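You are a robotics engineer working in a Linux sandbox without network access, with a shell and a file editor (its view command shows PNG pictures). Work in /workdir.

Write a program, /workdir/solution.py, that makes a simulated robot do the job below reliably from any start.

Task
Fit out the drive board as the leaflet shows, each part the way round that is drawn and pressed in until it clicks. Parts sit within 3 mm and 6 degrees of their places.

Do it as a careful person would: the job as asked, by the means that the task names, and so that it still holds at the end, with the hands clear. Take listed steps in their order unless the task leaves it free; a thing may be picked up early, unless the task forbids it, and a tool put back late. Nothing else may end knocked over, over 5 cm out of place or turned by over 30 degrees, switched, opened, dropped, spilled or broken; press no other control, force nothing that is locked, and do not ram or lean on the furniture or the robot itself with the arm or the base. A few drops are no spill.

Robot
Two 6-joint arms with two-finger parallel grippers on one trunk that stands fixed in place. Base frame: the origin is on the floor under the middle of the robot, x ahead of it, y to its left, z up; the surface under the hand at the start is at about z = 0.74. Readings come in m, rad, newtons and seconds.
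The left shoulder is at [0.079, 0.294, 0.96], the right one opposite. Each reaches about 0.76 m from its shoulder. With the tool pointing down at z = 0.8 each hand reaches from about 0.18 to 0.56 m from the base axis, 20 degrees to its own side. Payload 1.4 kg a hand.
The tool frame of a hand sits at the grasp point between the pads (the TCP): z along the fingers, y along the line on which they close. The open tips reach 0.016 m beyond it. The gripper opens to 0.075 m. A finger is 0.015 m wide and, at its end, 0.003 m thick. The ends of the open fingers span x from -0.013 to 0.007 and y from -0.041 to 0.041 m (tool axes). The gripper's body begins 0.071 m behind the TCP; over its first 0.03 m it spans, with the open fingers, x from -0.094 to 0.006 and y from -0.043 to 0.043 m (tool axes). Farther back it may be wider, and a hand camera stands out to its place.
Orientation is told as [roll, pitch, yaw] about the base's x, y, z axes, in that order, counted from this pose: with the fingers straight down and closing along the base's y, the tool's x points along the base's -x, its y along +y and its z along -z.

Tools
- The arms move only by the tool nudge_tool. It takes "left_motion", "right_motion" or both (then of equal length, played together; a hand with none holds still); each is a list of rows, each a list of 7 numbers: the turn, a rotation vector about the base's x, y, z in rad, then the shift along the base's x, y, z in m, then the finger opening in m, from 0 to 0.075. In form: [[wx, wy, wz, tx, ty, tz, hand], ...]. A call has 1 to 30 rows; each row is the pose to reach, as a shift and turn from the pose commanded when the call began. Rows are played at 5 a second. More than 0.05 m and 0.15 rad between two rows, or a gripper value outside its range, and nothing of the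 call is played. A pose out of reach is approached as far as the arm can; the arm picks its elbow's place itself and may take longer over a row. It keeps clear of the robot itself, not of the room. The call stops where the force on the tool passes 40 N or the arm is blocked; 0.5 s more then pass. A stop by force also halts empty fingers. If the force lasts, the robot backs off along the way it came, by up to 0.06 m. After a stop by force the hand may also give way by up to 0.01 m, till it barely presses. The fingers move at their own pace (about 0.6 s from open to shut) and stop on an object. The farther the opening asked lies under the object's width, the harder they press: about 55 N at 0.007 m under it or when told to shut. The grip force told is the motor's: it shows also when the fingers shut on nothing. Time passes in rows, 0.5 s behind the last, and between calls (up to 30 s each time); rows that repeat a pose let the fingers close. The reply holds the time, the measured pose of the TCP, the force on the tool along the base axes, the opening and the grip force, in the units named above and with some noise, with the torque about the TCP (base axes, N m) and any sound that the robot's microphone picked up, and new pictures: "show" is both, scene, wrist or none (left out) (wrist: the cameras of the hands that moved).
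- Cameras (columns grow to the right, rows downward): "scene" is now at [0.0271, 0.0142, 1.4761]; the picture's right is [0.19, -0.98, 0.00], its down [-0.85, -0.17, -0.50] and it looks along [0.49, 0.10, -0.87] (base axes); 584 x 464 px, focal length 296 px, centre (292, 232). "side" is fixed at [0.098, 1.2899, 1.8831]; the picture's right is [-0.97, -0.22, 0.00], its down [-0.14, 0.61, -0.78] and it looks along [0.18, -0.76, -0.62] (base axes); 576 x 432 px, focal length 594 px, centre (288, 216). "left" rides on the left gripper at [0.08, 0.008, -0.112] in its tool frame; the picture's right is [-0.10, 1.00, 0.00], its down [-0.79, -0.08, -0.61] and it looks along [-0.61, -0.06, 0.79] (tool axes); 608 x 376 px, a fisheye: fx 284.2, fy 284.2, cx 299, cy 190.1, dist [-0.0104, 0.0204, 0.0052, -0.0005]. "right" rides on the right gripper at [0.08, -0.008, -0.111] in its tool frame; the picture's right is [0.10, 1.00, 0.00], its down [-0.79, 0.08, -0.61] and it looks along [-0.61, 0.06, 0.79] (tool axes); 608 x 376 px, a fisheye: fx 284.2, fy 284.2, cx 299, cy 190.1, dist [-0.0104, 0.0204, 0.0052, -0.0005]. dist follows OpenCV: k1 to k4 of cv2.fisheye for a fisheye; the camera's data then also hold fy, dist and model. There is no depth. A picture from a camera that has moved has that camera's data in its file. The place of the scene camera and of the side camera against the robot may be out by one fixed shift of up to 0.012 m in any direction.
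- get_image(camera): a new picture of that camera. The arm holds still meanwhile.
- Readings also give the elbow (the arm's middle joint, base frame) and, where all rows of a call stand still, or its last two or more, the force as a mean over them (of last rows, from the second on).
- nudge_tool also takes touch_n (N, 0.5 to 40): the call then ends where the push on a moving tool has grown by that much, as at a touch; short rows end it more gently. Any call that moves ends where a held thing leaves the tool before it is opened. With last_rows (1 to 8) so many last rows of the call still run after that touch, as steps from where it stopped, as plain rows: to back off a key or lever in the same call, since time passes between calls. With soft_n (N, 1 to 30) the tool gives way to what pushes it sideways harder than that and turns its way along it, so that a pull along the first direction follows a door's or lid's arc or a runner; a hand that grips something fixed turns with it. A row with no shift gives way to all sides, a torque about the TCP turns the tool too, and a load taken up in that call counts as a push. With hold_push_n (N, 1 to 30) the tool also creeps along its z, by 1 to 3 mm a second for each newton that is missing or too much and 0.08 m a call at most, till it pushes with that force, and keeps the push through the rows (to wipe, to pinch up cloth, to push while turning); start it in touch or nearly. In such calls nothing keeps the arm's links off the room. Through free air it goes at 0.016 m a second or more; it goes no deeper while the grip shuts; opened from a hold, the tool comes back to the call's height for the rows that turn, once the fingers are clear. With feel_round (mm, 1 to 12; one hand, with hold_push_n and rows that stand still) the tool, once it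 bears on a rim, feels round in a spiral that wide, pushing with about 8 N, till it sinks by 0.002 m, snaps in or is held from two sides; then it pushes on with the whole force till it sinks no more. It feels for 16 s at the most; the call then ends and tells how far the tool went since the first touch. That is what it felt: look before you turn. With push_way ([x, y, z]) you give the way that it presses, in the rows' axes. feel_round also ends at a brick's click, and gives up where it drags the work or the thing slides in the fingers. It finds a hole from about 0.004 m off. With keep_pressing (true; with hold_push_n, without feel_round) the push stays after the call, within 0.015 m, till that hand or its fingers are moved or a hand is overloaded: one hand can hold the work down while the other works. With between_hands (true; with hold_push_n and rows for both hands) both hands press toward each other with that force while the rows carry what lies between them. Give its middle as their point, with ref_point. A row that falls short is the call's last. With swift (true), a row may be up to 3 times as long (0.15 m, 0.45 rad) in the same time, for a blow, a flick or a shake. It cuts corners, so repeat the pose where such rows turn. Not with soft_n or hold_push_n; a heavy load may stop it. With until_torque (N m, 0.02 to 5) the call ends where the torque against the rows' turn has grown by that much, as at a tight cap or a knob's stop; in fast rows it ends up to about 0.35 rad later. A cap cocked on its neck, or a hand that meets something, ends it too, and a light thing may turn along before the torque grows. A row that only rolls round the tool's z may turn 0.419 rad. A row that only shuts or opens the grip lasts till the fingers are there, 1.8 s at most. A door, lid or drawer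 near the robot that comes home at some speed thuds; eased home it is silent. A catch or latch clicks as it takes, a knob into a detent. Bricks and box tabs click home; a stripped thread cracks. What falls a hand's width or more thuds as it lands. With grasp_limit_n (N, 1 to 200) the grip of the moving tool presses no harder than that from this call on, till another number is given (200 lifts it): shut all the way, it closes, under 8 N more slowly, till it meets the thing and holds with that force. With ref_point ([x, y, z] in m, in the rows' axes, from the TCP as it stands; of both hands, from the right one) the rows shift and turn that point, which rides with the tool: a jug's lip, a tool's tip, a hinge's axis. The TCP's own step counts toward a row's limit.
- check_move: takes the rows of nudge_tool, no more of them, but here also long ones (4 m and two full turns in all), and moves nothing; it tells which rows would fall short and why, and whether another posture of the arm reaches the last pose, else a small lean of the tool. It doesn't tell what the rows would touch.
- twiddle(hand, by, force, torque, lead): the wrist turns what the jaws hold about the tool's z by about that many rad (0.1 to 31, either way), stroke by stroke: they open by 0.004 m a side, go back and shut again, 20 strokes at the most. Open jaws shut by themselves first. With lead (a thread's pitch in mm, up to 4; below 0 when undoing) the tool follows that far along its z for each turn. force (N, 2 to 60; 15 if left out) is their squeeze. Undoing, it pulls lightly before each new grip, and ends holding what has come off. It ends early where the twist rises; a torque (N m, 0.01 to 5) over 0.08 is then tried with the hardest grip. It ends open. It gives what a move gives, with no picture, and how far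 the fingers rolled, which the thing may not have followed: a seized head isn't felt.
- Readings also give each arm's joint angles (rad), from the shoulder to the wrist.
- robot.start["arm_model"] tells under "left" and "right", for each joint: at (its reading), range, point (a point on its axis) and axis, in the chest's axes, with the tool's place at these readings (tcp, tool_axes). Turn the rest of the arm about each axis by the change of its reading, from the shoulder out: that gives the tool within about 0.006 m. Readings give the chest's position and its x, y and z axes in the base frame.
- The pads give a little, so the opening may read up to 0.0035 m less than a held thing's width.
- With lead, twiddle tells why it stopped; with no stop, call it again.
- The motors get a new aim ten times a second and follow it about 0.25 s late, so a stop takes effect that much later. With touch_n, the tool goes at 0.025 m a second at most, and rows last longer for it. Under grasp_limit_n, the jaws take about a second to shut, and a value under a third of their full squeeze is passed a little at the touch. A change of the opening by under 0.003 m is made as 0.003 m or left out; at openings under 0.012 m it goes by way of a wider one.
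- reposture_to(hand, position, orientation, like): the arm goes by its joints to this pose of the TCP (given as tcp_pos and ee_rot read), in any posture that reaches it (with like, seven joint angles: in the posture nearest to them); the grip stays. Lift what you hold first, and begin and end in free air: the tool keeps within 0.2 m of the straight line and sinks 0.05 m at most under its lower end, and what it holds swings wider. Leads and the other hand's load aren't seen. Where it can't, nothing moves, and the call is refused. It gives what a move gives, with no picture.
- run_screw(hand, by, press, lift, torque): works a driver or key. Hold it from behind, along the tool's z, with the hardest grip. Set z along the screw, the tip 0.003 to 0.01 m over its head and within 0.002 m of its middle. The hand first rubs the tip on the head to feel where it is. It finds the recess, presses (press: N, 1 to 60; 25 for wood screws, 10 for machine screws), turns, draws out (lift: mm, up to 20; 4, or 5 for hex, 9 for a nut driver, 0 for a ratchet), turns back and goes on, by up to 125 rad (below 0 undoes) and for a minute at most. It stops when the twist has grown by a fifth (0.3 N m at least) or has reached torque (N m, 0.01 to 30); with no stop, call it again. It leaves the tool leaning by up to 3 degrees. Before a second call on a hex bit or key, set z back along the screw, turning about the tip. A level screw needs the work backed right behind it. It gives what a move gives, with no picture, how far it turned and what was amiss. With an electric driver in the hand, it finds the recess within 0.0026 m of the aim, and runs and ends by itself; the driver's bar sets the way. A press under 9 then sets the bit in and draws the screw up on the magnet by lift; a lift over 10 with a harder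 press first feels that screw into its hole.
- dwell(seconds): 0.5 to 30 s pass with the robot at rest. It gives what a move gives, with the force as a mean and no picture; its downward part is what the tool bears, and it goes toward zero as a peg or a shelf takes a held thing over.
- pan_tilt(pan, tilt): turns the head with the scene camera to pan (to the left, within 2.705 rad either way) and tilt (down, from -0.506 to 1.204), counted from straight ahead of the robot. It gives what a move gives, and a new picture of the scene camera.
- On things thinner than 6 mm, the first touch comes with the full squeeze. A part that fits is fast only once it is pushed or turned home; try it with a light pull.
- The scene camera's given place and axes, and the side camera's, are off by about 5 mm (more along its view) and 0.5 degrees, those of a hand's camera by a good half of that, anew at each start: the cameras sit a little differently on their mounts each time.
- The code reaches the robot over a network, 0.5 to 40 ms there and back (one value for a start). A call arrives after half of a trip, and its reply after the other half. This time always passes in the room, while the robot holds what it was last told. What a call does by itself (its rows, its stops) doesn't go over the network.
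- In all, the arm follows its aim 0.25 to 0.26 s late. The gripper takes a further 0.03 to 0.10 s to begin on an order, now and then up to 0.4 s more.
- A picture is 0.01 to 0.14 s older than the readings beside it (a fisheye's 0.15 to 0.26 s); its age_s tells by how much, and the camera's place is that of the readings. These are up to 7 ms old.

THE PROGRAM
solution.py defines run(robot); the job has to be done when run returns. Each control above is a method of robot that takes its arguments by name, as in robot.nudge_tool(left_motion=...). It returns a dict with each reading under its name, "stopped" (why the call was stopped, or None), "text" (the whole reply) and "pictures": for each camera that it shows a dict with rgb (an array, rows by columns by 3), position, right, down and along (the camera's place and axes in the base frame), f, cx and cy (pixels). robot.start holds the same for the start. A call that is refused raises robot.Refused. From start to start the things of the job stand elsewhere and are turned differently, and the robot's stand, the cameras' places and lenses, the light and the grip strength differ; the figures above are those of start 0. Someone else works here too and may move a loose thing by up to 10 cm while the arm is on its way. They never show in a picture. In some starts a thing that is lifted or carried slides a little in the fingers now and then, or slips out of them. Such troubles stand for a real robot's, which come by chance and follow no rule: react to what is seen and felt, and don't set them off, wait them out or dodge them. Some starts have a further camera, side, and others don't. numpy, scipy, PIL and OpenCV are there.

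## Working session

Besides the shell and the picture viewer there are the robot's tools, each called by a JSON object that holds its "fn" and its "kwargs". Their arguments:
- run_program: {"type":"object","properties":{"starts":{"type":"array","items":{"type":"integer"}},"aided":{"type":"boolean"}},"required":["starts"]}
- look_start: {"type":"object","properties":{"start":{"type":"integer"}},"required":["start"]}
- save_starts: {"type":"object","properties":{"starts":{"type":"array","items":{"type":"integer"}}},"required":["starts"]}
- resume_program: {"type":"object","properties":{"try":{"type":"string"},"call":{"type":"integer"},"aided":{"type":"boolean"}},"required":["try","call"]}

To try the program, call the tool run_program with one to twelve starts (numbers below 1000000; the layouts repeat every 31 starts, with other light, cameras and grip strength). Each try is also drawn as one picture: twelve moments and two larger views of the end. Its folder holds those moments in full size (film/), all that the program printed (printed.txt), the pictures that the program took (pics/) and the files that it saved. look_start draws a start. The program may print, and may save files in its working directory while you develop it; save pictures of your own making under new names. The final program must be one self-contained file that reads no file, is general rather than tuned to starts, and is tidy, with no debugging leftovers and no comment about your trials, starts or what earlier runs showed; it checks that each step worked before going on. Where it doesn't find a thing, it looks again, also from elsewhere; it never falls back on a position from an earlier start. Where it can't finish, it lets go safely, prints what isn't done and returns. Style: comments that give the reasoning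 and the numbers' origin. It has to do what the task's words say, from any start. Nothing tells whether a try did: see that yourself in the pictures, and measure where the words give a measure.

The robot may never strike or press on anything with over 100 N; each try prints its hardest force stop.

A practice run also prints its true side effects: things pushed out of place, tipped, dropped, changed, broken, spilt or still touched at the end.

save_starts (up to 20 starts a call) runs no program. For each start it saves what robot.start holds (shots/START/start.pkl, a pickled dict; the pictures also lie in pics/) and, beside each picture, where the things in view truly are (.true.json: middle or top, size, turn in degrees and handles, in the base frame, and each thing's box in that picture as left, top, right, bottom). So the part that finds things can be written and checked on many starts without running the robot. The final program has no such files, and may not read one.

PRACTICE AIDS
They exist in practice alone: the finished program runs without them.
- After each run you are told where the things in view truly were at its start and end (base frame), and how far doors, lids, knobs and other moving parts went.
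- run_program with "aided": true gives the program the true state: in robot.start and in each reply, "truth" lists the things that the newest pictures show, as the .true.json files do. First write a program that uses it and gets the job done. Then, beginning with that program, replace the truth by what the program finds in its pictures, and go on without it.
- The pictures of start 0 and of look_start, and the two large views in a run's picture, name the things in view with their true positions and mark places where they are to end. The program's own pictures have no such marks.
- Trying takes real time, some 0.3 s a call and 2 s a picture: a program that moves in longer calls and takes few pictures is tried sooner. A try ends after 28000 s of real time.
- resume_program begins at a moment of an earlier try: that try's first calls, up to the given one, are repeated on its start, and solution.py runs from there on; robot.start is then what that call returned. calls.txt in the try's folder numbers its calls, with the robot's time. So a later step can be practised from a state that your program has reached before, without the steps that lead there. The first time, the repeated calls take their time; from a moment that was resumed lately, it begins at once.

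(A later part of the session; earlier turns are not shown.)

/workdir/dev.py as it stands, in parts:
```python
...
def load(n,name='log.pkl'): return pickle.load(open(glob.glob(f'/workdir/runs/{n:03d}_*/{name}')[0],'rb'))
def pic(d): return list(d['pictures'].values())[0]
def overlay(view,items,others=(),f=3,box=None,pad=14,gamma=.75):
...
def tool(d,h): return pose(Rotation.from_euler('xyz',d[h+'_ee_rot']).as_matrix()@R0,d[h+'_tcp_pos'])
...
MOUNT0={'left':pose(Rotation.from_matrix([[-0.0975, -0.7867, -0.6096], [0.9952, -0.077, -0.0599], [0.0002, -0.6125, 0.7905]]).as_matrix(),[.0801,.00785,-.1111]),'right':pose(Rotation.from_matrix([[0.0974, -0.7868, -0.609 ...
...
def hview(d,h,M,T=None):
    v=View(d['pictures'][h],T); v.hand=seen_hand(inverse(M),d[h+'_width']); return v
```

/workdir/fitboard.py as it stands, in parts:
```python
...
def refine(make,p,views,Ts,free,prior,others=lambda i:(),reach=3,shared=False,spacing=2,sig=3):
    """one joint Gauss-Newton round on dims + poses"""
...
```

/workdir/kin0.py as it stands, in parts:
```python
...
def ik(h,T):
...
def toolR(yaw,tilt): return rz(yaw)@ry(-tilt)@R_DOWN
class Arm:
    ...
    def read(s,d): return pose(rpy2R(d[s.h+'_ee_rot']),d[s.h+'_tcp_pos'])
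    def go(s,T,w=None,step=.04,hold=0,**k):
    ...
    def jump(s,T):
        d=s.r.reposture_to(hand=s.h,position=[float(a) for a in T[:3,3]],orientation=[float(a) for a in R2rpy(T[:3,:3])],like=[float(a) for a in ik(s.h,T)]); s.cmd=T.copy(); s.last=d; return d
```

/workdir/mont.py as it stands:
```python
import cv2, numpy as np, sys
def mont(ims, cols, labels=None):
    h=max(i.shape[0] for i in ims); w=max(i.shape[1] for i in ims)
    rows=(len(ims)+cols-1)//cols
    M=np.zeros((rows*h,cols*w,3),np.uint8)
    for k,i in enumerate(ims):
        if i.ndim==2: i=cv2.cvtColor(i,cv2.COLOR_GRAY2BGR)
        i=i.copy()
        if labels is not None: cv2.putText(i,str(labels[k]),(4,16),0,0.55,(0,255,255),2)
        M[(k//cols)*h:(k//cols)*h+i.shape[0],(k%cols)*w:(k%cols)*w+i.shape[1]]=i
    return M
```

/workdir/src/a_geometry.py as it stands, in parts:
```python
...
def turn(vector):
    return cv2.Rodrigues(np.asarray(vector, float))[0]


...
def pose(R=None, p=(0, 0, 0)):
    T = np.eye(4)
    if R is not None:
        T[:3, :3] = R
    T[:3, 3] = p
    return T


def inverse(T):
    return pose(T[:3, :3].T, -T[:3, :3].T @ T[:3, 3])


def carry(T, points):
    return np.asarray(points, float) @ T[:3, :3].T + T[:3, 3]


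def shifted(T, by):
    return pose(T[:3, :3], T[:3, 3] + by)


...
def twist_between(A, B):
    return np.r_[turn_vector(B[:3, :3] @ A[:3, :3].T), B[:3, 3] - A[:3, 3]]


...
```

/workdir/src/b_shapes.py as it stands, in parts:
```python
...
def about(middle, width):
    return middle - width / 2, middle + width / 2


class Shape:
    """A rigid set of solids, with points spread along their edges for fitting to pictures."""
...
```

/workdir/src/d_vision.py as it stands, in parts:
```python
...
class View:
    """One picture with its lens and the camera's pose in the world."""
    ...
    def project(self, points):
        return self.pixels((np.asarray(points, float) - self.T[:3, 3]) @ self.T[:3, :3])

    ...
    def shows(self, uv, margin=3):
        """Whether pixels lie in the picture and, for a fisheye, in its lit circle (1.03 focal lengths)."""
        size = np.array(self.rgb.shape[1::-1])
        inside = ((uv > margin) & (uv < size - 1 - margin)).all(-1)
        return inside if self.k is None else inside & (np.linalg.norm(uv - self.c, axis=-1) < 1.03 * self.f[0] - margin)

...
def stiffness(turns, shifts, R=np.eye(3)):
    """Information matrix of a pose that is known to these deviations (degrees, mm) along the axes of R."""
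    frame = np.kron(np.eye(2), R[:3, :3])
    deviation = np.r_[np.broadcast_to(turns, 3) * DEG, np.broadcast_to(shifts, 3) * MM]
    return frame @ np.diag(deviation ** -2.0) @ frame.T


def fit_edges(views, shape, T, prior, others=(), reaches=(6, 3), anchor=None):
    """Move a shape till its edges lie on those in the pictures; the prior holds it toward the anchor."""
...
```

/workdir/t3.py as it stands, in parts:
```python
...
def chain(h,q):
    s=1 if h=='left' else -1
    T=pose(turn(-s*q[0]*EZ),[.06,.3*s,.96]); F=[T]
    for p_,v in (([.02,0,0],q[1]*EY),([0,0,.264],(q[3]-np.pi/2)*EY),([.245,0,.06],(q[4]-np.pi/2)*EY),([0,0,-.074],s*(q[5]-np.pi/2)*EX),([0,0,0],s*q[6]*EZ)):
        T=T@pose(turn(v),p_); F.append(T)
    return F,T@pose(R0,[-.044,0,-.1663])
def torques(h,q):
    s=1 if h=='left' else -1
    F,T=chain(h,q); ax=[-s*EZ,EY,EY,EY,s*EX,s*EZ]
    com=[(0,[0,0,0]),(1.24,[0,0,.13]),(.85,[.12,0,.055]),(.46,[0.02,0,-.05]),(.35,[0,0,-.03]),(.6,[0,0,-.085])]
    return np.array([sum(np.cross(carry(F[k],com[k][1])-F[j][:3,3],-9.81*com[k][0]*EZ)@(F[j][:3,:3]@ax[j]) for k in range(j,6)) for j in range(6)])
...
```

View /workdir/v/a.png

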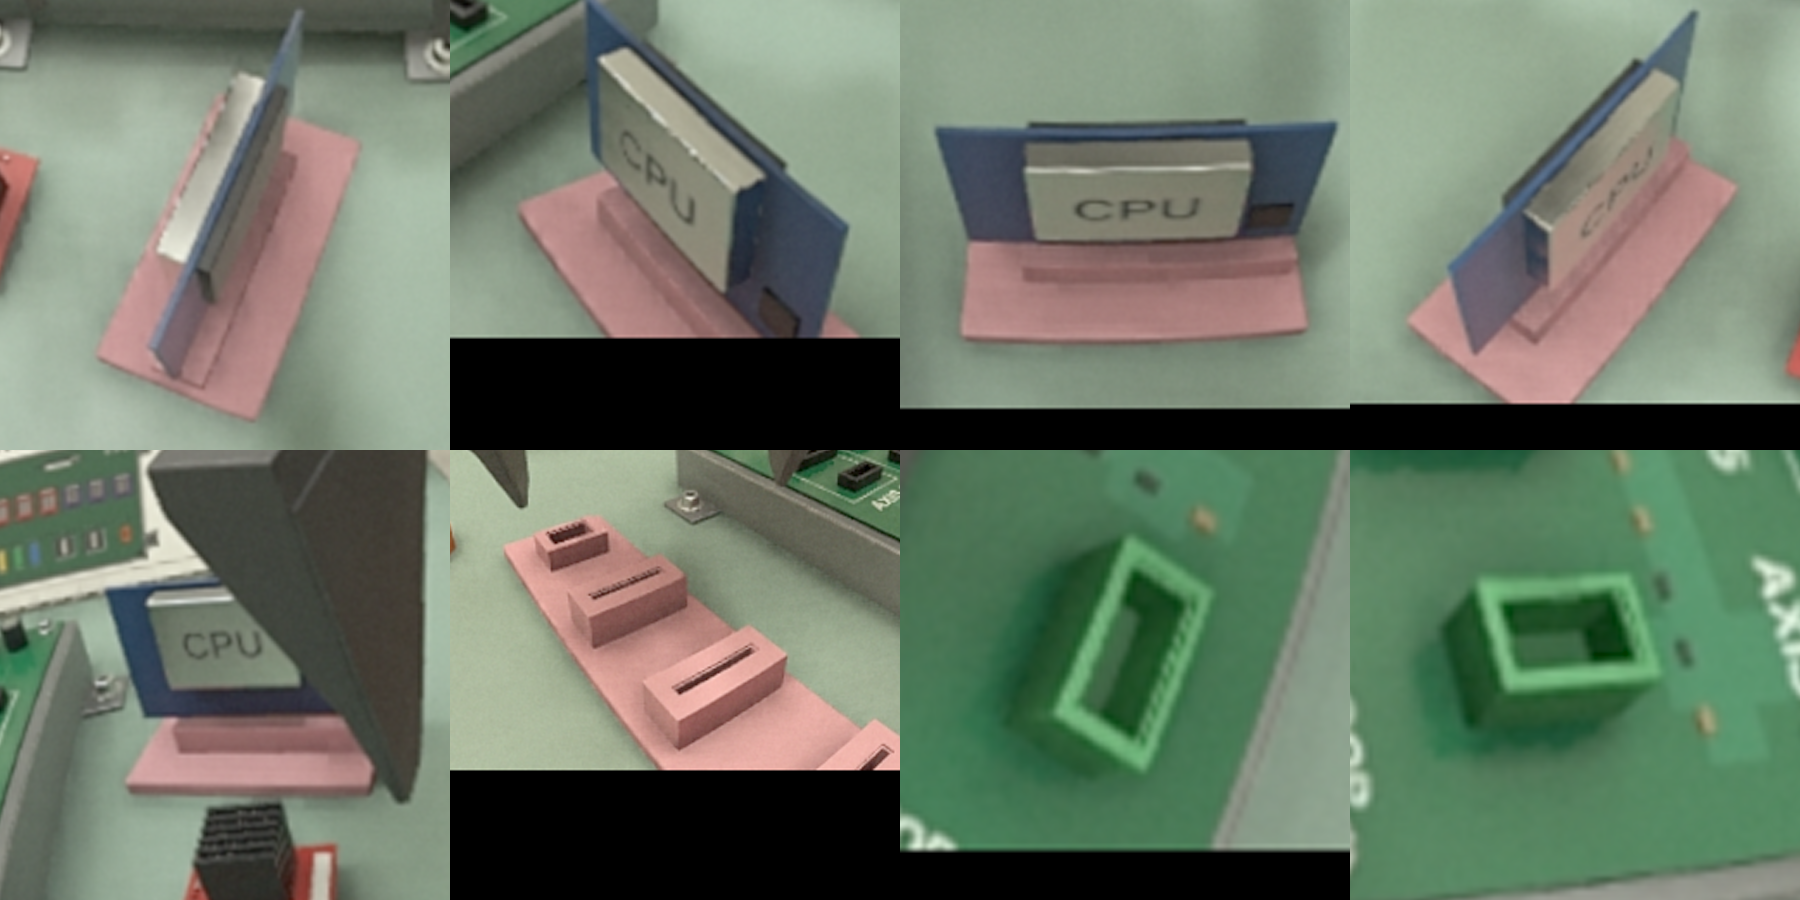

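```bash
cd /workdir; cat > fitparts.py <<'E'
from fitboard import *
def driver(col,sink):
    def make(p):
        g=type('P',(),p)
        S=[box(g.L,g.W,(g.z0,g.z1),col),box(about(g.sx,g.sl),about(g.sy,g.sw),(g.z1,g.z1+.05),'white'),box(about(g.hx,g.hl),g.hw,(g.z1,g.H),sink),
           box(about(g.a,g.pw),g.pl,(0,g.z0),'black'),box(about(-g.a,g.pw),g.ps,(0,g.z0),'black')]
        return S
    return make
def fuse(col):
    def make(p):
        g=type('P',(),p)
        return [box(g.L,g.W,(g.z0,g.z1),col),box(g.L2,g.W2,(g.z1,g.H),col)]+[box(about(s*g.a,g.bw),g.bt,(0,g.z0),'steel') for s in(1,-1)]
    return make
def relay(p):
    g=type('P',(),p)
    return [box(g.L,g.W,(g.z0,g.H),'grey'),box(g.sl,g.sw,(g.H,g.H+.05),'steel')]+[box(about(s*g.a,g.bw),about(t*g.b,.8),(0,g.z0),'gold') for s in(1,-1) for t in(1,-1)]
def jumper(p):
    g=type('P',(),p)
    return [box(g.L,g.W,(g.z0,g.z1),'orange'),box(about(g.nx,g.nl),about(g.ny,g.nw),(0,g.z0),'orange')]
def card(p):
    g=type('P',(),p)
    return [box(g.t,g.L,(g.z0,g.H),'navy'),box((-g.cf,-g.t/2),about(g.cy,g.cl),(g.c0,g.c1),'steel'),box((g.t/2,g.bf),about(g.by,g.bl),(g.b0,g.b1),'black')]
def stand(p):
    g=type('P',(),p)
    return [box(g.W,g.L,(0,g.h),'pink'),box(about(g.bx,g.bw),about(g.by,g.bl),(g.h,g.H),'pink')]
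def holder(p):
    g=type('P',(),p)
    return [box(g.L,g.W,(0,g.h),'pink')]+[box(about(x,g.bw),g.bl,(g.h,g.H),'pink') for x in(g.x1,g.x2,g.x3)]+[box(about(g.x4,g.jw),g.jl,(g.h,g.jH),'pink')]
LIE=turn(EX*np.pi/2)
def up(x,y,yaw,z=0): return pose(turn(EZ*(yaw+90)*DEG),[x,y,.74+z])
def lie(x,y,yaw,zc,h): return pose(turn(EZ*yaw*DEG)@LIE,[x,y,.74+zc*MM])@pose(p=[0,0,-h/2*MM])
SPEC={
'red':(driver('red','black'),dict(L=40,W=30,z0=8,z1=9.6,sx=16.5,sy=0,sl=4,sw=23,hx=0,hl=21,hw=20,H=31,a=14,pw=5,pl=24,ps=16),['L','W','a'],[up(.361,.279,66),up(.294,-.097,-51),up(.386,-.187,168)]),
'purple':(driver('purple','steel'),dict(L=34,W=30,z0=8,z1=9.6,sx=13.5,sy=0,sl=4,sw=23,hx=0,hl=20,hw=20,H=26,a=11,pw=5,pl=24,ps=16),['L','W','a'],[up(.304,.175,-60),up(.277,.255,93),up(.297,-.024,-96)]),
'green':(fuse('green'),dict(L=29,W=9,z0=12,z1=30.5,L2=30,W2=10,H=34,a=8,bw=8,bt=1),['H','bt'],[(.243,.17,5,34)]),
'relay':(relay,dict(L=28,W=28,z0=10,H=36,sl=22,sw=5,a=8,bw=6.3,b=7),['H','L'],[(.284,.078,14,36),(.32,-.247,14,36)]),
'jumper':(jumper,dict(L=22,W=14,z0=9,z1=27,nx=0,ny=0,nl=16,nw=8),['L'],[(.556,.271,7,34)]),
'card':(card,dict(t=1.6,L=80,z0=8,H=56,cf=8,cy=0,cl=46,c0=22,c1=53,bf=3.5,by=0,bl=46,b0=22,b1=53),['L','H'],[up(.460,-.191,-110,.008)]),
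'stand':(stand,dict(W=44,L=84,h=4,bx=0,bw=10,by=-6,bl=64,H=16),['L','W'],[up(.46,-.191,-110)]),
'holder':(holder,dict(L=184,W=48,h=4,bw=13,bl=34,H=20,x1=-69,x2=-23,x3=23,x4=69,jw=13,jl=21,jH=14),['L','W'],[up(.445,.215,-90)]),
}
if __name__=='__main__':
    import kin0
    log=load(6); bp,C,M=pickle.load(open('board2.pkl','rb'))
    exec(open('t3.py').read().split("for name,sig")[0].split("open('board2.pkl','rb'))")[1])
    A={'left':np.array([1.07,8.25,-1.78,41.55,14.11,3.28,0,.54,.66,4.48,11.27,0,7.34,1.9,3.01,-5.15,-1.12,-4.93,0,7.75,-1.65,2.55,2.19,0])/1000,'right':np.array([3.48,.99,-1.46,2.18,-5.41,-2.83,0,.35,.06,4.73,14.13,0,-.95,-2.29,-1.36,2.18,-.28,-6.33,0,.93,-1.36,3.4,1.55,0])/1000}
    views=[]
    for t,d in log[:78]:
        h=d['hand']; a=A[h]; q=kin0.ik(h,View(pic(d)).T@inverse(MOUNT0[h])); tq=torques(h,q); q[J]+=a[:6]+a[6:12]*tq+a[18:24]*np.tanh(tq/.1)
        T=shifted(chain(h,q)[1],a[12:15]+[.001,-.001,-.002])@M[h]@pose(turn(a[15:18])); views.append(hview(d,h,M[h],T))
    ims=[]; res={}
    for name in sys.argv[1:]:
        make,p,fixed,places=SPEC[name]; sh=Shape(make(p),1.); vs=[];Ts=[];who=[]
        for n,T in enumerate(places):
            c=T[:3,3] if not isinstance(T,tuple) else np.r_[T[:2],.745]
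            near=[v for v in views if np.linalg.norm(v.T[:3,3]-c)<.21 and v.shows(v.project(c),15) and v.project(c)[1]<230]
            if isinstance(T,tuple):
                T=max([lie(*T[:2],y,*T[2:]) for y in range(0,360,15)],key=lambda T:sum(fit_edges([v],sh,T,stiffness((.5,.5,5),3),(),(8,3)).share for v in near[:4]))
            for v in near:
                f=max([fit_edges([v],sh,shifted(T,s),stiffness((.5,.5,3),(4,4,2)),(),(8,4)) for s in np.array([[0,0,0],[1,1,0],[1,-1,0],[-1,1,0],[-1,-1,0]])*.003],key=lambda f:f.share)
                if f.share>.35 and f.count>30: vs.append(v); Ts.append(f.T); who.append(n)
        free=[k for k in p if k not in fixed]
        for reach in (4,4,3,3,2,2):
            p,Ts,w,sd=refine(make,p,vs,Ts,free,stiffness(1,2),reach=reach,spacing=1.,sig=2)
        print(name,len(vs),round(w,2),' '.join(f'{k}={p[k]:.2f}({sd[k]:.2f})' for k in free))
        print('   z',np.round([(carry(T,Shape(make(p)).corners)[:,2].min()-.74)*1000 for T in Ts],1))
        sh=Shape(make(p),1.); ims+=[overlay(vs[k],[(sh,Ts[k])],f=300,pad=6) for k in np.argsort([np.linalg.norm(v.T[:3,3]-T[:3,3]) for v,T in zip(vs,Ts)])[[0,1,2,3,4,5] if len(vs)>5 else [0]*6]]
    cv2.imwrite('v/a.png',mont(ims,6))
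E
time python3 fitparts.py red purple green relay jumper
```

```text
[0.66 1.41 0.   2.46 2.12 1.45 0.83]
red 15 0.47 z0=9.01(0.22) z1=10.64(0.20) sx=16.53(0.07) sy=0.01(0.07) sl=4.28(0.06) sw=22.38(0.12) hx=-0.00(0.08) hl=19.74(0.09) hw=19.94(0.08) H=30.54(0.21) pw=4.86(0.34) pl=23.98(0.31) ps=15.91(0.57)
   z [-4.1 -4.6 -2.1 -3.7 -3.9 -1.1 -4.7 -5.8 -5.7 -4.9 -6.  -6.9 -6.  -7.1 -6.5]
purple 9 0.38 z0=9.19(0.30) z1=10.57(0.25) sx=13.65(0.13) sy=-0.10(0.12) sl=4.27(0.14) sw=22.29(0.21) hx=0.19(0.13) hl=20.03(0.14) hw=20.02(0.11) H=25.66(0.27) pw=4.83(0.31) pl=23.82(0.63) ps=15.95(0.53)
   z [-1.9 -3.1 -1.1 -1.9 -1.7 -1.6 -0.9 -1.2 -4.1]
green 6 0.36 L=28.94(0.21) W=8.71(0.40) z0=12.08(0.12) z1=30.28(0.33) L2=29.53(0.32) W2=11.63(0.58) a=8.15(0.11) bw=7.47(0.28)
   z [-6.3 -4.8 -4.8 -4.9 -4.5 -2.4]
relay 12 0.49 W=27.11(0.18) z0=11.07(0.06) sl=22.73(0.15) sw=7.08(0.17) a=8.17(0.06) bw=6.10(0.13) b=8.65(0.09)
   z [-1.  -2.3 -8.5 -6.3 -1.4 -3.4 -7.1 -6.8 -6.8 -6.7 -7.7 -9.3]
jumper 5 0.51 W=13.78(0.33) z0=9.42(0.17) z1=26.18(0.19) nx=-0.02(0.13) ny=0.12(0.27) nl=16.23(0.18) nw=7.95(0.31)
   z [-10.3  -8.5 -10.7 -10.2  -9.3]
real	0m21.866s
user	0m20.799s
sys	0m1.019s
```

View /workdir/v/a.png

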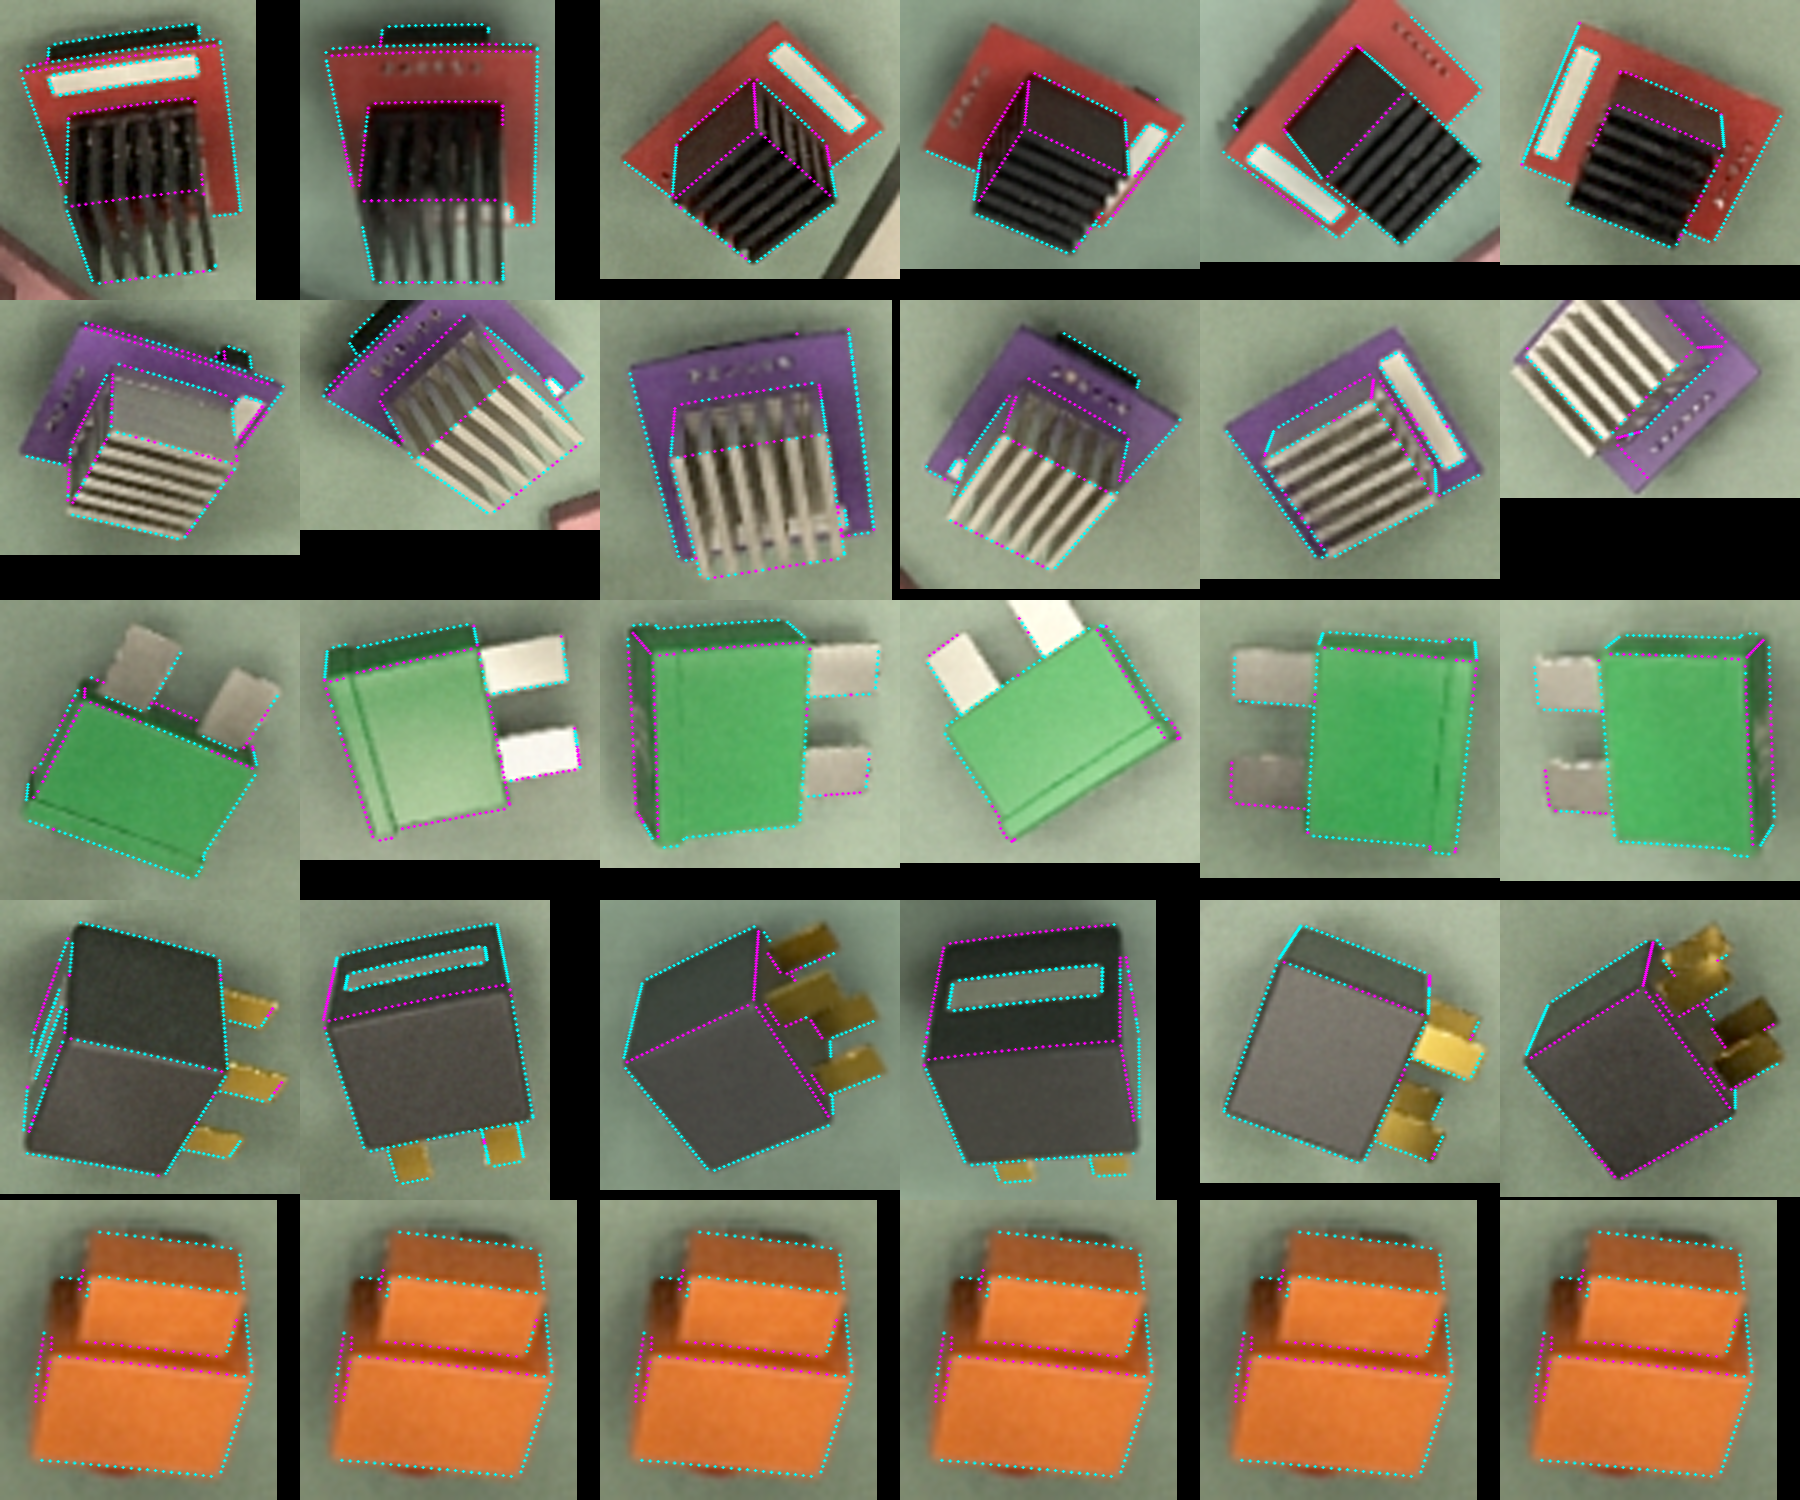

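```bash
cd /workdir; sed -i 's/<.21 and/<(.21 if name not in ("card","stand","holder") else .27) and/; s/a\[12:15\]+\[.001,-.001,-.002\]/a[12:15]+[.001,-.001,.003]/' fitparts.py; time python3 fitparts.py card stand holder
cat > t4.py <<'E'
from fitparts import *
log=load(6); bp,C,M=pickle.load(open('board2.pkl','rb'))
sh={n:Shape(SPEC[n][0](dict(SPEC[n][1],**u)),1.) for n,u in dict(red=dict(z0=9,z1=10.6,hl=20,H=30.6,sw=22.3,sl=4.2),purple=dict(z0=9,z1=10.6,H=25.6,sw=22.3,sl=4.2),holder={},stand={}).items()}
B=pose(p=[.45,.01,.77])
for n in sh:
  for T in SPEC[n][3]:
    vs=[hview(log[i][1],log[i][1]['hand'],M[log[i][1]['hand']],B@C[i]) for i in C if i!=11]
    vs=[v for v in vs if v.shows(v.project(T[:3,3]),25) and v.project(T[:3,3])[1]<250]
    if len(vs)<3: continue
    f=max([fit_edges(vs,sh[n],shifted(T,[a,b,0]),stiffness(3,10),(),(8,5,3,2)) for a in(-.003,.003) for b in(-.003,.003)],key=lambda f:f.share)
    print(n,len(vs),round(f.share,2),(f.T[:3,3]-T[:3,3])*1000,np.degrees(twist_between(T,f.T)[:3]))
E
python3 t4.py
```

```text
[0.66 1.41 0.   2.46 2.12 1.45 0.83]
card 12 0.47 t=1.62(0.10) z0=7.71(0.24) cf=8.02(0.09) cy=0.15(0.10) cl=43.78(0.13) c0=23.85(0.19) c1=53.71(0.11) bf=3.76(0.24) by=0.11(0.30) bl=43.82(0.55) b0=22.00(2.00) b1=54.02(0.38)
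   z [15.5 11.2 10.6 14.2 15.7  8.8 14.6 14.3 13.  13.9 14.6 13.7]
stand 10 0.34 h=4.66(0.14) bx=-3.24(0.21) bw=6.32(0.35) by=-6.42(0.27) bl=66.22(0.50) H=15.11(0.26)
   z [-3.6 -3.3 -2.8 -2.9 -4.7 -2.9 -5.  -2.8 -2.1 -1. ]
holder 21 0.38 h=5.10(0.09) bw=15.85(0.06) bl=36.32(0.07) H=19.36(0.09) x1=-68.93(0.07) x2=-22.53(0.09) x3=23.75(0.10) x4=70.12(0.13) jw=16.21(0.18) jl=26.00(0.14) jH=15.12(0.12)
   z [-1.2 -1.9 -3.3  2.6 -0.5  0.1 -1.   2.6 -5.6 -0.1  0.7 -0.4  3.8  1.8 -3.2 -0.9 -2.9  0.8 -3.9 -0.1  0.8]
red 9 0.53 [-1.77 -0.26  1.93] [0.35 0.87 0.07]
red 10 0.6 [-2.3  -0.48  1.7 ] [ 0.06 -0.25  0.31]
red 14 0.45 [-1.76 -0.04  1.88] [-0.38 -0.04  0.76]
purple 9 0.4 [-1.95 -0.32  2.16] [ 0.6  -0.21 -0.62]
purple 5 0.44 [-2.05 -0.32  2.56] [ 0.47  0.87 -0.3 ]
purple 10 0.37 [-2.03  0.03  1.85] [ 0.17 -0.19 -0.13]
holder 16 0.48 [-3.05  0.04  3.05] [ 0.24 -0.52 -0.5 ]
stand 18 0.37 [-2.59 -0.12  3.  ] [0.74 0.27 0.17]
real	0m14.143s
user	0m12.796s
sys	0m1.350s
```

View /workdir/v/a.png

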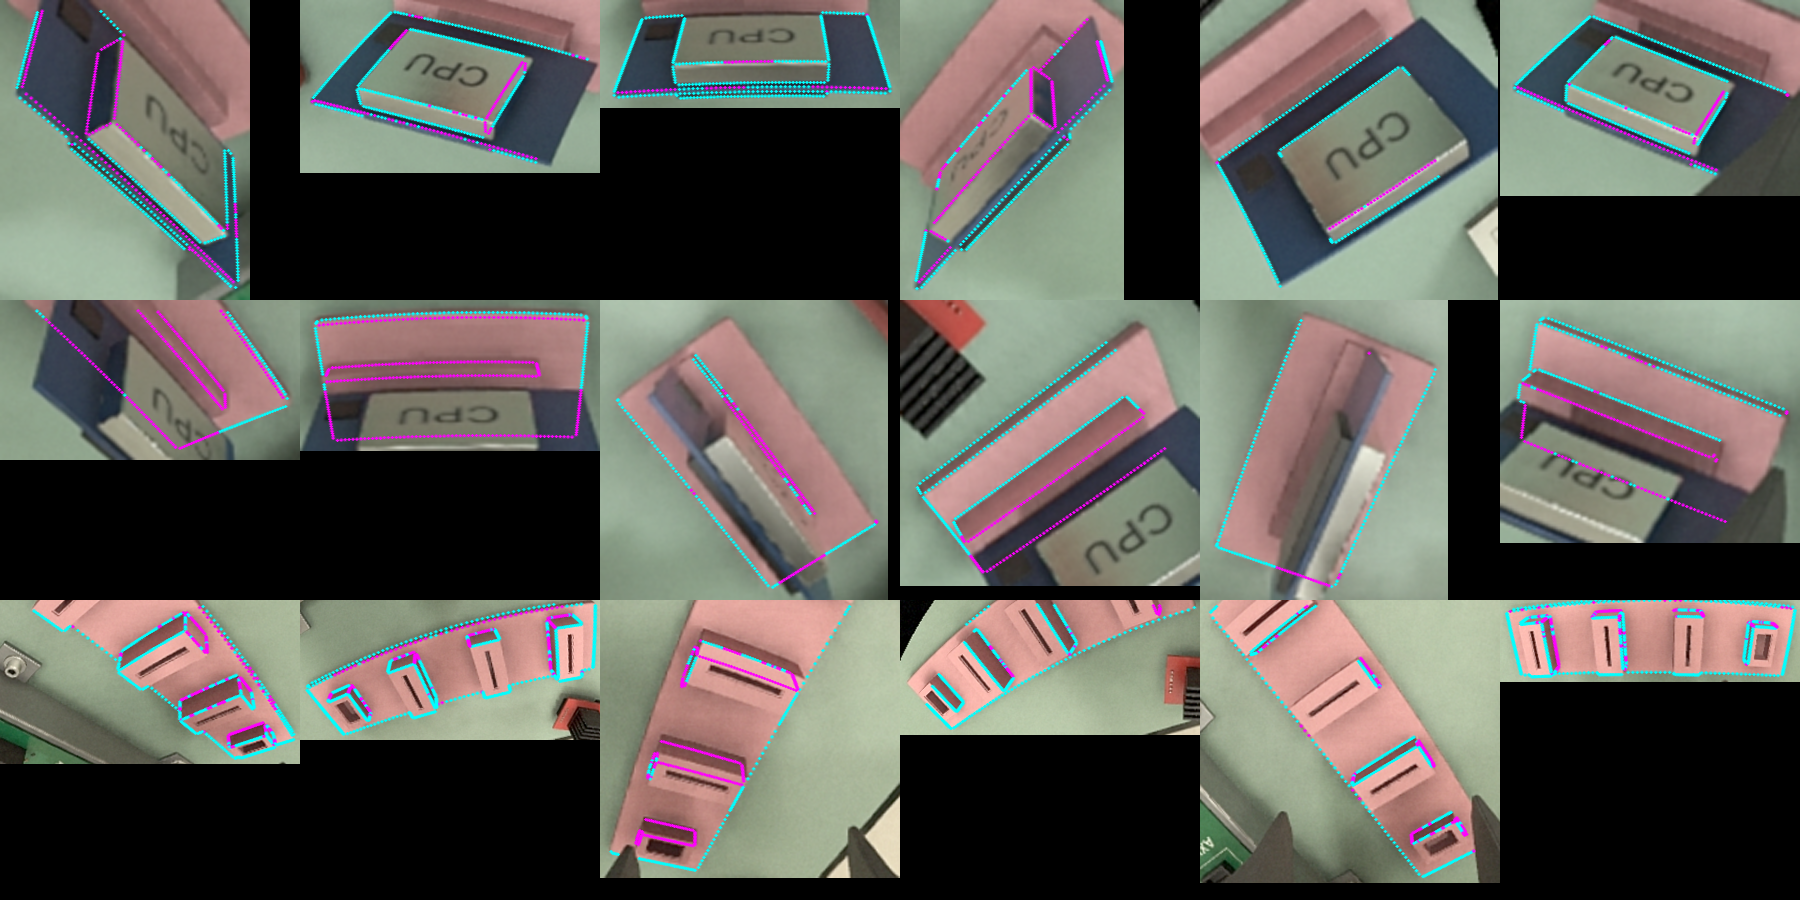

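```bash
cd /workdir; cat > ex3.py <<'E'
def run(robot):
    L,R=Arm(robot,'left'),Arm(robot,'right'); log=[]
    R.jump(pose(toolR(0,0),[.25,-.45,1.0]))
    def rec(tag,d): d['cmd']=L.cmd.copy(); log.append((tag,d))
    def sh(T,v): T=T.copy(); T[:3,3]+=v; return T
    T0=pose(toolR(0,0.4),[.42,.02,.85]); L.jump(T0); rec('j',L.go(T0,w=0))
    for ax in np.eye(3):
        for k in [1,2,3,4,5,6,5,4,3,2,1,0]: rec('step',L.go(sh(T0,ax*.0005*k)))
    for k in range(3): rec('dwell',robot.dwell(seconds=1))
    for yaw,t,p in((0,0,[.40,.31,.775]),(0,.6,[.50,.31,.775]),(-1.57,.5,[.3,.03,.775])):
        T=pose(toolR(yaw,t),p); L.jump(sh(T,[0,0,.06])); rec('pre',L.go(T,hold=2))
        for k in range(1,22):
            d=L.go(sh(T,[0,0,-.01-.003*k]),hold=2); rec('press',d)
            if d['left_wrist_force'][2]>24 or d['stopped']: break
        rec('dwell',robot.dwell(seconds=2))
        rec('up',L.go(T,hold=2))
        rec('touch',L.go(sh(T,[0,0,-.04]),step=.003,touch_n=4))
        rec('still',L.go(L.cmd,hold=2))
        rec('hold',L.go(L.cmd,hold=14,hold_push_n=15,push_way=[0,0,-1]))
        rec('still',L.go(L.cmd,hold=2))
        rec('lift',L.go(sh(L.cmd,[0,0,.04]),hold=2))
        L.jump(sh(T,[0,0,.1]))
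    pickle.dump(log,open('log.pkl','wb'))
E
cat kin0.py ex3.py > solution.py
```

```text
(no output)
```

{"fn": "run_program", "kwargs": {"starts": [17], "aided": true}}

```text
start 17: the program ran to its end; ended at 98 s after 88 calls; force stops 0; side effects: none; picture: runs/007_start17/film.png
truly, at the start (base frame, m): processor card middle [0.457, -0.19, 0.776], turned -110.0 degrees; motor driver middle [0.361, 0.279, 0.755], turned 66.0 degrees; motor driver middle [0.294, -0.097, 0.755], turned -51.0 degrees; motor driver middle [0.386, -0.187, 0.755], turned 168.0 degrees; motor driver middle [0.304, 0.175, 0.753], turned -60.0 degrees; motor driver middle [0.277, 0.255, 0.753], turned 93.0 degrees; motor driver middle [0.297, -0.024, 0.753], turned -96.0 degrees; blade fuse middle [0.581, 0.087, 0.745], turned -151.0 degrees; blade fuse middle [0.243, 0.17, 0.745], turned 174.0 degrees; blade fuse middle [0.228, 0.066, 0.745], turned 82.0 degrees; plug-in relay middle [0.284, 0.078, 0.754], turned 32.0 degrees; plug-in relay middle [0.32, -0.247, 0.754], turned 45.0 degrees; loop jumper middle [0.556, 0.271, 0.747], turned 136.0 degrees; fuse holder middle [0.445, 0.215, 0.75], turned -90.0 degrees; card stand middle [0.46, -0.191, 0.748], turned -110.0 degrees; scrap tray middle [0.405, -0.36, 0.754], turned -90.0 degrees
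truly, at the end (base frame, m): processor card middle [0.457, -0.19, 0.776], turned -110.0 degrees; motor driver middle [0.361, 0.279, 0.755], turned 66.0 degrees; motor driver middle [0.294, -0.097, 0.755], turned -51.0 degrees; motor driver middle [0.386, -0.187, 0.755], turned 168.0 degrees; motor driver middle [0.304, 0.175, 0.753], turned -60.0 degrees; motor driver middle [0.277, 0.255, 0.753], turned 93.0 degrees; motor driver middle [0.297, -0.024, 0.753], turned -96.0 degrees; blade fuse middle [0.581, 0.087, 0.745], turned -151.0 degrees; blade fuse middle [0.243, 0.17, 0.745], turned 174.0 degrees; blade fuse middle [0.228, 0.066, 0.745], turned 82.0 degrees; plug-in relay middle [0.284, 0.078, 0.754], turned 32.0 degrees; plug-in relay middle [0.32, -0.247, 0.754], turned 45.0 degrees; loop jumper middle [0.556, 0.271, 0.747], turned 136.0 degrees; fuse holder middle [0.445, 0.215, 0.75], turned -90.0 degrees; gripper finger middle [0.389, -0.561, 0.778], turned -90.0 degrees; card stand middle [0.46, -0.191, 0.748], turned -110.0 degrees
STOP stopped in row 2 (left hand): the force on the tool changed by as much as was asked; the commanded pose now lies on the row's line, as far along as the tool got
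STOP stopped in row 2 (left hand): the force on the tool changed by as much as was asked; the commanded pose now lies on the row's line, as far along as the tool got
STOP stopped in row 2 (left hand): the force on the tool changed by as much as was asked; the commanded pose now lies on the row's line, as far along as the tool got
```

```bash
cd /workdir; cat > t1.py <<'E'
from dev import *
import kin0
np.set_printoptions(precision=1)
log=load(7); st=[]
for t,d in log:
    T=tool(d,'left'); e=twist_between(d['cmd'],T)
    if t=='step': st.append(e[3:]*1000); continue
    q=kin0.ik('left',d['cmd']); q2=kin0.ik('left',T)
    print(t,d['time_s'],'z',round(T[2,3]*1000,1),e[3:]*1000,np.degrees(e[:3]),'dq',((q2-q)*1000)[[0,1,3,4,5,6]].round().astype(int),'F',np.array(d.get('left_mean force',d['left_wrist_force'])),d['stopped'] or '')
    if t in('touch','hold') and d['time_s']<70: print('   ',[l for l in d['text'].split('\n') if not l.startswith(('left_','right_','chest','head','time'))], [k for k in d if not k.startswith(('left_','right_'))])
st=np.array(st).reshape(3,12,3); print(np.c_[st[0],st[1],st[2]])
E
python3 t1.py
```

```text
j 3.6 z 850.4 [-0.5  0.4  0.4] [-0.  -0.1 -0.2] dq [ 0 -4  5 -3  0 -3] F [ 2.  -1.8  1.3] 
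dwell 31.4 z 849.8 [-0.4  0.9 -0.2] [ 0.1 -0.  -0.1] dq [ 0 -2  4 -2  1 -2] F [ 1.  -0.9  0.3] 
dwell 32.9 z 849.8 [-0.4  0.9 -0.2] [ 0.1 -0.  -0.1] dq [ 0 -2  4 -2  1 -2] F [ 1.  -0.8  0.5] 
dwell 34.4 z 849.7 [-0.5  0.9 -0.3] [ 0.1 -0.  -0.1] dq [ 0 -2  5 -2  1 -2] F [ 1.  -0.4  0.3] 
pre 37.0 z 775.1 [0.2 0.5 0.1] [ 0.2 -0.2  0.1] dq [ 0 -3  4 -5  4  2] F [-1.1 -0.2  1.6] 
press 38.1 z 762.7 [-0.2  0.6  0.7] [ 0.2 -0.1  0.1] dq [ 0 -4  3 -1  4  2] F [-1.2 -0.5  2.4] 
press 39.2 z 759.7 [-0.4  0.7  0.7] [ 0.2 -0.1  0.1] dq [ 0 -4  4 -2  4  2] F [-1.1 -0.1  2. ] 
press 40.3 z 757.2 [0.1 0.5 1.2] [ 0.1 -0.1  0.1] dq [-1 -4  1  1  2  1] F [-1.1  0.2  2. ] 
press 41.5 z 754.7 [0.2 0.9 1.7] [ 0.2 -0.1  0.1] dq [-1 -5  1  3  4  1] F [-0.7 -0.3  5.1] 
press 42.6 z 754.3 [0.1 1.1 4.3] [0.1 0.  0.1] dq [ -2 -10  -3  13   2   0] F [-1.8 -0.4 10.3] 
press 43.7 z 753.5 [-0.1  0.9  6.5] [0.2 0.1 0.1] dq [ -1 -15  -5  22   4   1] F [-0.7 -0.1 14.6] 
press 44.9 z 752.7 [-0.3  0.8  8.7] [0.2 0.2 0.1] dq [ -1 -20  -7  31   4   1] F [-0.8 -0.3 20.4] 
press 46.0 z 752.0 [-1.   1.1 11. ] [0.1 0.6 0.1] dq [ -2 -23 -12  45   2   0] F [ 0.8 -0.6 25.3] 
dwell 48.5 z 752.0 [-1.1  1.1 11. ] [0.1 0.6 0.1] dq [ -2 -23 -11  44   2   0] F [ 0.7 -0.5 25. ] 
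up 49.6 z 773.7 [-0.8  0.5 -1.3] [0.1 0.1 0.1] dq [-1  2  3 -3  2  1] F [ 0.9 -0.2 -3.1] 
touch 50.6 z 773.4 [-0.3  0.3 38.4] [0.1 0.  0. ] dq [  0 -96 -18 114   2   0] F [ 1.2 -0.7 -0.7] stopped in row 2 (left hand): the force on the tool changed by as much as was asked; the commanded pose now lies on the row's line, as far along as the tool got
    ["left joints allow a turn about the tool's z of: [2.094, -2.094]", "stopped in row 2 (left hand): the force on the tool changed by as much as was asked; the commanded pose now lies on the row's line, as far along as the tool got"] ['stopped', 'text', 'time_s', "left joints allow a turn about the tool's z of", 'chest position', 'chest axes', 'head pan, tilt', 'stopped in row 2 (left hand)', 'truth', 'pictures', 'cmd']
still 51.7 z 773.4 [-0.3  0.3 38.4] [0.1 0.  0. ] dq [  0 -96 -18 114   2   0] F [ 1.2 -0.1 -0.9] 
hold 55.3 z 753.3 [ 0.5  0.7 18.3] [0.1 0.1 0.1] dq [ -1 -44 -12  58   2   1] F [-0.1 -0.  13.6] 
    ["left joints allow a turn about the tool's z of: [2.094, -2.094]"] ['stopped', 'text', 'time_s', "left joints allow a turn about the tool's z of", 'chest position', 'chest axes', 'head pan, tilt', 'truth', 'pictures', 'cmd']
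still 56.4 z 753.3 [ 0.5  0.7 18.3] [0.1 0.1 0.1] dq [ -1 -44 -12  58   2   1] F [ 0.8 -0.1 17. ] 
lift 57.7 z 784.1 [-0.6  0.1  9.1] [0.1 0.  0. ] dq [  1 -22  -5  27   2   1] F [ 0.5  0.3 -2.6] 
pre 60.9 z 776.0 [-0.2 -0.1  1. ] [0.  0.1 0. ] dq [ 0 -3 -2  7  0  0] F [ 0.7 -0.2  1. ] 
press 62.1 z 763.8 [-0.6  0.3  1.8] [-0.   0.2  0.1] dq [ 0 -6 -1 10  1  1] F [-1.3 -0.3  4. ] 
press 63.2 z 762.6 [-0.8  0.2  3.6] [0.  0.3 0. ] dq [ -1 -11  -3  19   0  -1] F [-8.1 -0.3 13.4] 
press 64.3 z 761.4 [-1.1  0.   5.4] [0.  0.4 0. ] dq [  0 -17  -4  28   0   0] F [-10.7  -0.1  20.9] 
press 65.4 z 760.7 [-1.   0.3  7.7] [0.  0.5 0. ] dq [ -1 -23  -8  40   0  -1] F [-13.3  -0.3  28. ] 
dwell 68.0 z 760.7 [-1.   0.3  7.7] [0.  0.5 0. ] dq [ -1 -23  -8  40   0  -1] F [-13.3  -0.4  28.3] 
up 69.1 z 773.0 [-1.7 -0.1 -2. ] [0.  0.4 0. ] dq [0 3 1 2 0 0] F [ 0.5  0.2 -2.5] 
touch 70.1 z 772.9 [-0.7  0.2 37.9] [0.  0.4 0. ] dq [   0 -113  -15  134    0   -1] F [-0.9  1.  -0.1] stopped in row 2 (left hand): the force on the tool changed by as much as was asked; the commanded pose now lies on the row's line, as far along as the tool got
still 71.2 z 772.4 [-0.1  0.2 37.4] [0. 0. 0.] dq [  -1 -112   -9  121    0    0] F [ 0.8  0.1 -0.1] 
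hold 74.8 z 761.8 [-0.5  0.5 26.8] [-0.   0.2  0.1] dq [ -1 -82  -6  90   0   0] F [-7.6 -0.1 16.9] 
still 75.9 z 761.8 [-0.5  0.5 26.8] [-0.   0.2  0.1] dq [ -1 -82  -6  90   0   0] F [-10.3  -0.4  20.2] 
lift 77.2 z 795.0 [-1.2 -0.2 20. ] [0. 0. 0.] dq [  1 -57  -9  66   1   1] F [ 0.6  0.2 -2.2] 
pre 80.6 z 775.8 [ 0.7 -0.8  0.8] [0.1 0.1 0.2] dq [ 0  1 -7  6  1  5] F [-0.8  0.2  1.4] 
press 81.7 z 763.6 [0.4 0.1 1.6] [0.2 0.2 0.1] dq [-1 -3 -7 14  0  1] F [-2.3  1.9  5.5] 
press 82.9 z 762.8 [-0.1 -0.1  3.8] [0.2 0.3 0.1] dq [  0 -10  -8  22   0   2] F [-2.8  2.9 13.3] 
press 84.0 z 761.7 [-1.2 -0.4  5.7] [-0.1  0.7  0.1] dq [ -1 -15  -9  31  -9   4] F [-3.4  5.7 22.2] 
press 85.1 z 760.1 [-2.2 -0.2  7.1] [0.1 0.9 0.1] dq [  0 -20 -10  41  -8   6] F [-2.9  6.7 30.2] 
dwell 87.7 z 760.2 [-2.2 -0.2  7.2] [0.1 0.9 0.3] dq [  1 -21 -10  40  -7   9] F [-2.9  7.1 29.8] 
up 88.8 z 774.1 [-1.8 -0.4 -0.9] [-0.1  0.6  0.2] dq [ 1  3  0  1 -6  7] F [ 0.7  0.3 -3.1] 
touch 89.7 z 773.6 [-0.5 -0.3 38.6] [-0.1  0.4  0.1] dq [  -1 -123  -22  148   -4    3] F [-0.5  0.4 -1.1] stopped in row 2 (left hand): the force on the tool changed by as much as was asked; the commanded pose now lies on the row's line, as far along as the tool got
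still 90.8 z 773.6 [-0.5 -0.4 38.6] [-0.1  0.3  0.1] dq [   0 -124  -21  145   -3    4] F [-0.1 -0.1 -1.3] 
hold 94.4 z 762.4 [-1.  -0.6 27.4] [-0.2  0.9  0.3] dq [ -3 -87 -17 109 -12   7] F [-1.8  3.8 15.5] 
still 95.5 z 762.4 [-1.  -0.6 27.4] [-0.2  0.9  0.3] dq [ -3 -87 -17 109 -12   7] F [-2.2  3.7 15.8] 
lift 96.8 z 797.0 [-1.5  0.2 22. ] [-0.1  0.5  0.1] dq [ -1 -63 -22  90  -6   3] F [ 0.8  0.1 -2.6] 
[[-1.   0.4  0.4  0.2  0.2 -0.7  0.5  0.1  0.1]
 [-0.2  0.5  0.6 -0.2  0.7 -0.3  0.7  0.2 -0.1]
 [-0.8  0.4  0.6 -0.2  0.2 -0.4  0.7 -0.5 -0.1]
 [-1.2  0.4  0.6 -0.2 -0.3 -0.4  0.7 -0.5 -0.5]
 [-0.6  0.3  0.2  0.1  0.5 -0.3 -0.3 -0.4 -0.6]
 [-1.1  0.3  0.2 -0.7  0.4 -0.4 -0.1 -0.3 -1. ]
 [-0.6  0.3  0.2 -0.7  0.9 -0.4 -0.1 -0.3 -0.5]
 [-0.1  0.2  0.2 -0.4  1.1 -0.7  0.  -0.1 -0.1]
 [-0.5  0.5 -0.2 -0.1  0.2 -0.2  0.   0.   0.3]
 [-0.1  0.5 -0.4 -0.1  0.7 -0.1  0.1  0.5  0. ]
 [ 0.4  0.5 -0.4  0.2  0.2  0.3 -0.1  0.6  0.3]
 [ 0.1 -0.5 -0.4  0.4  0.   0.4 -0.4  0.8 -0.2]]
```

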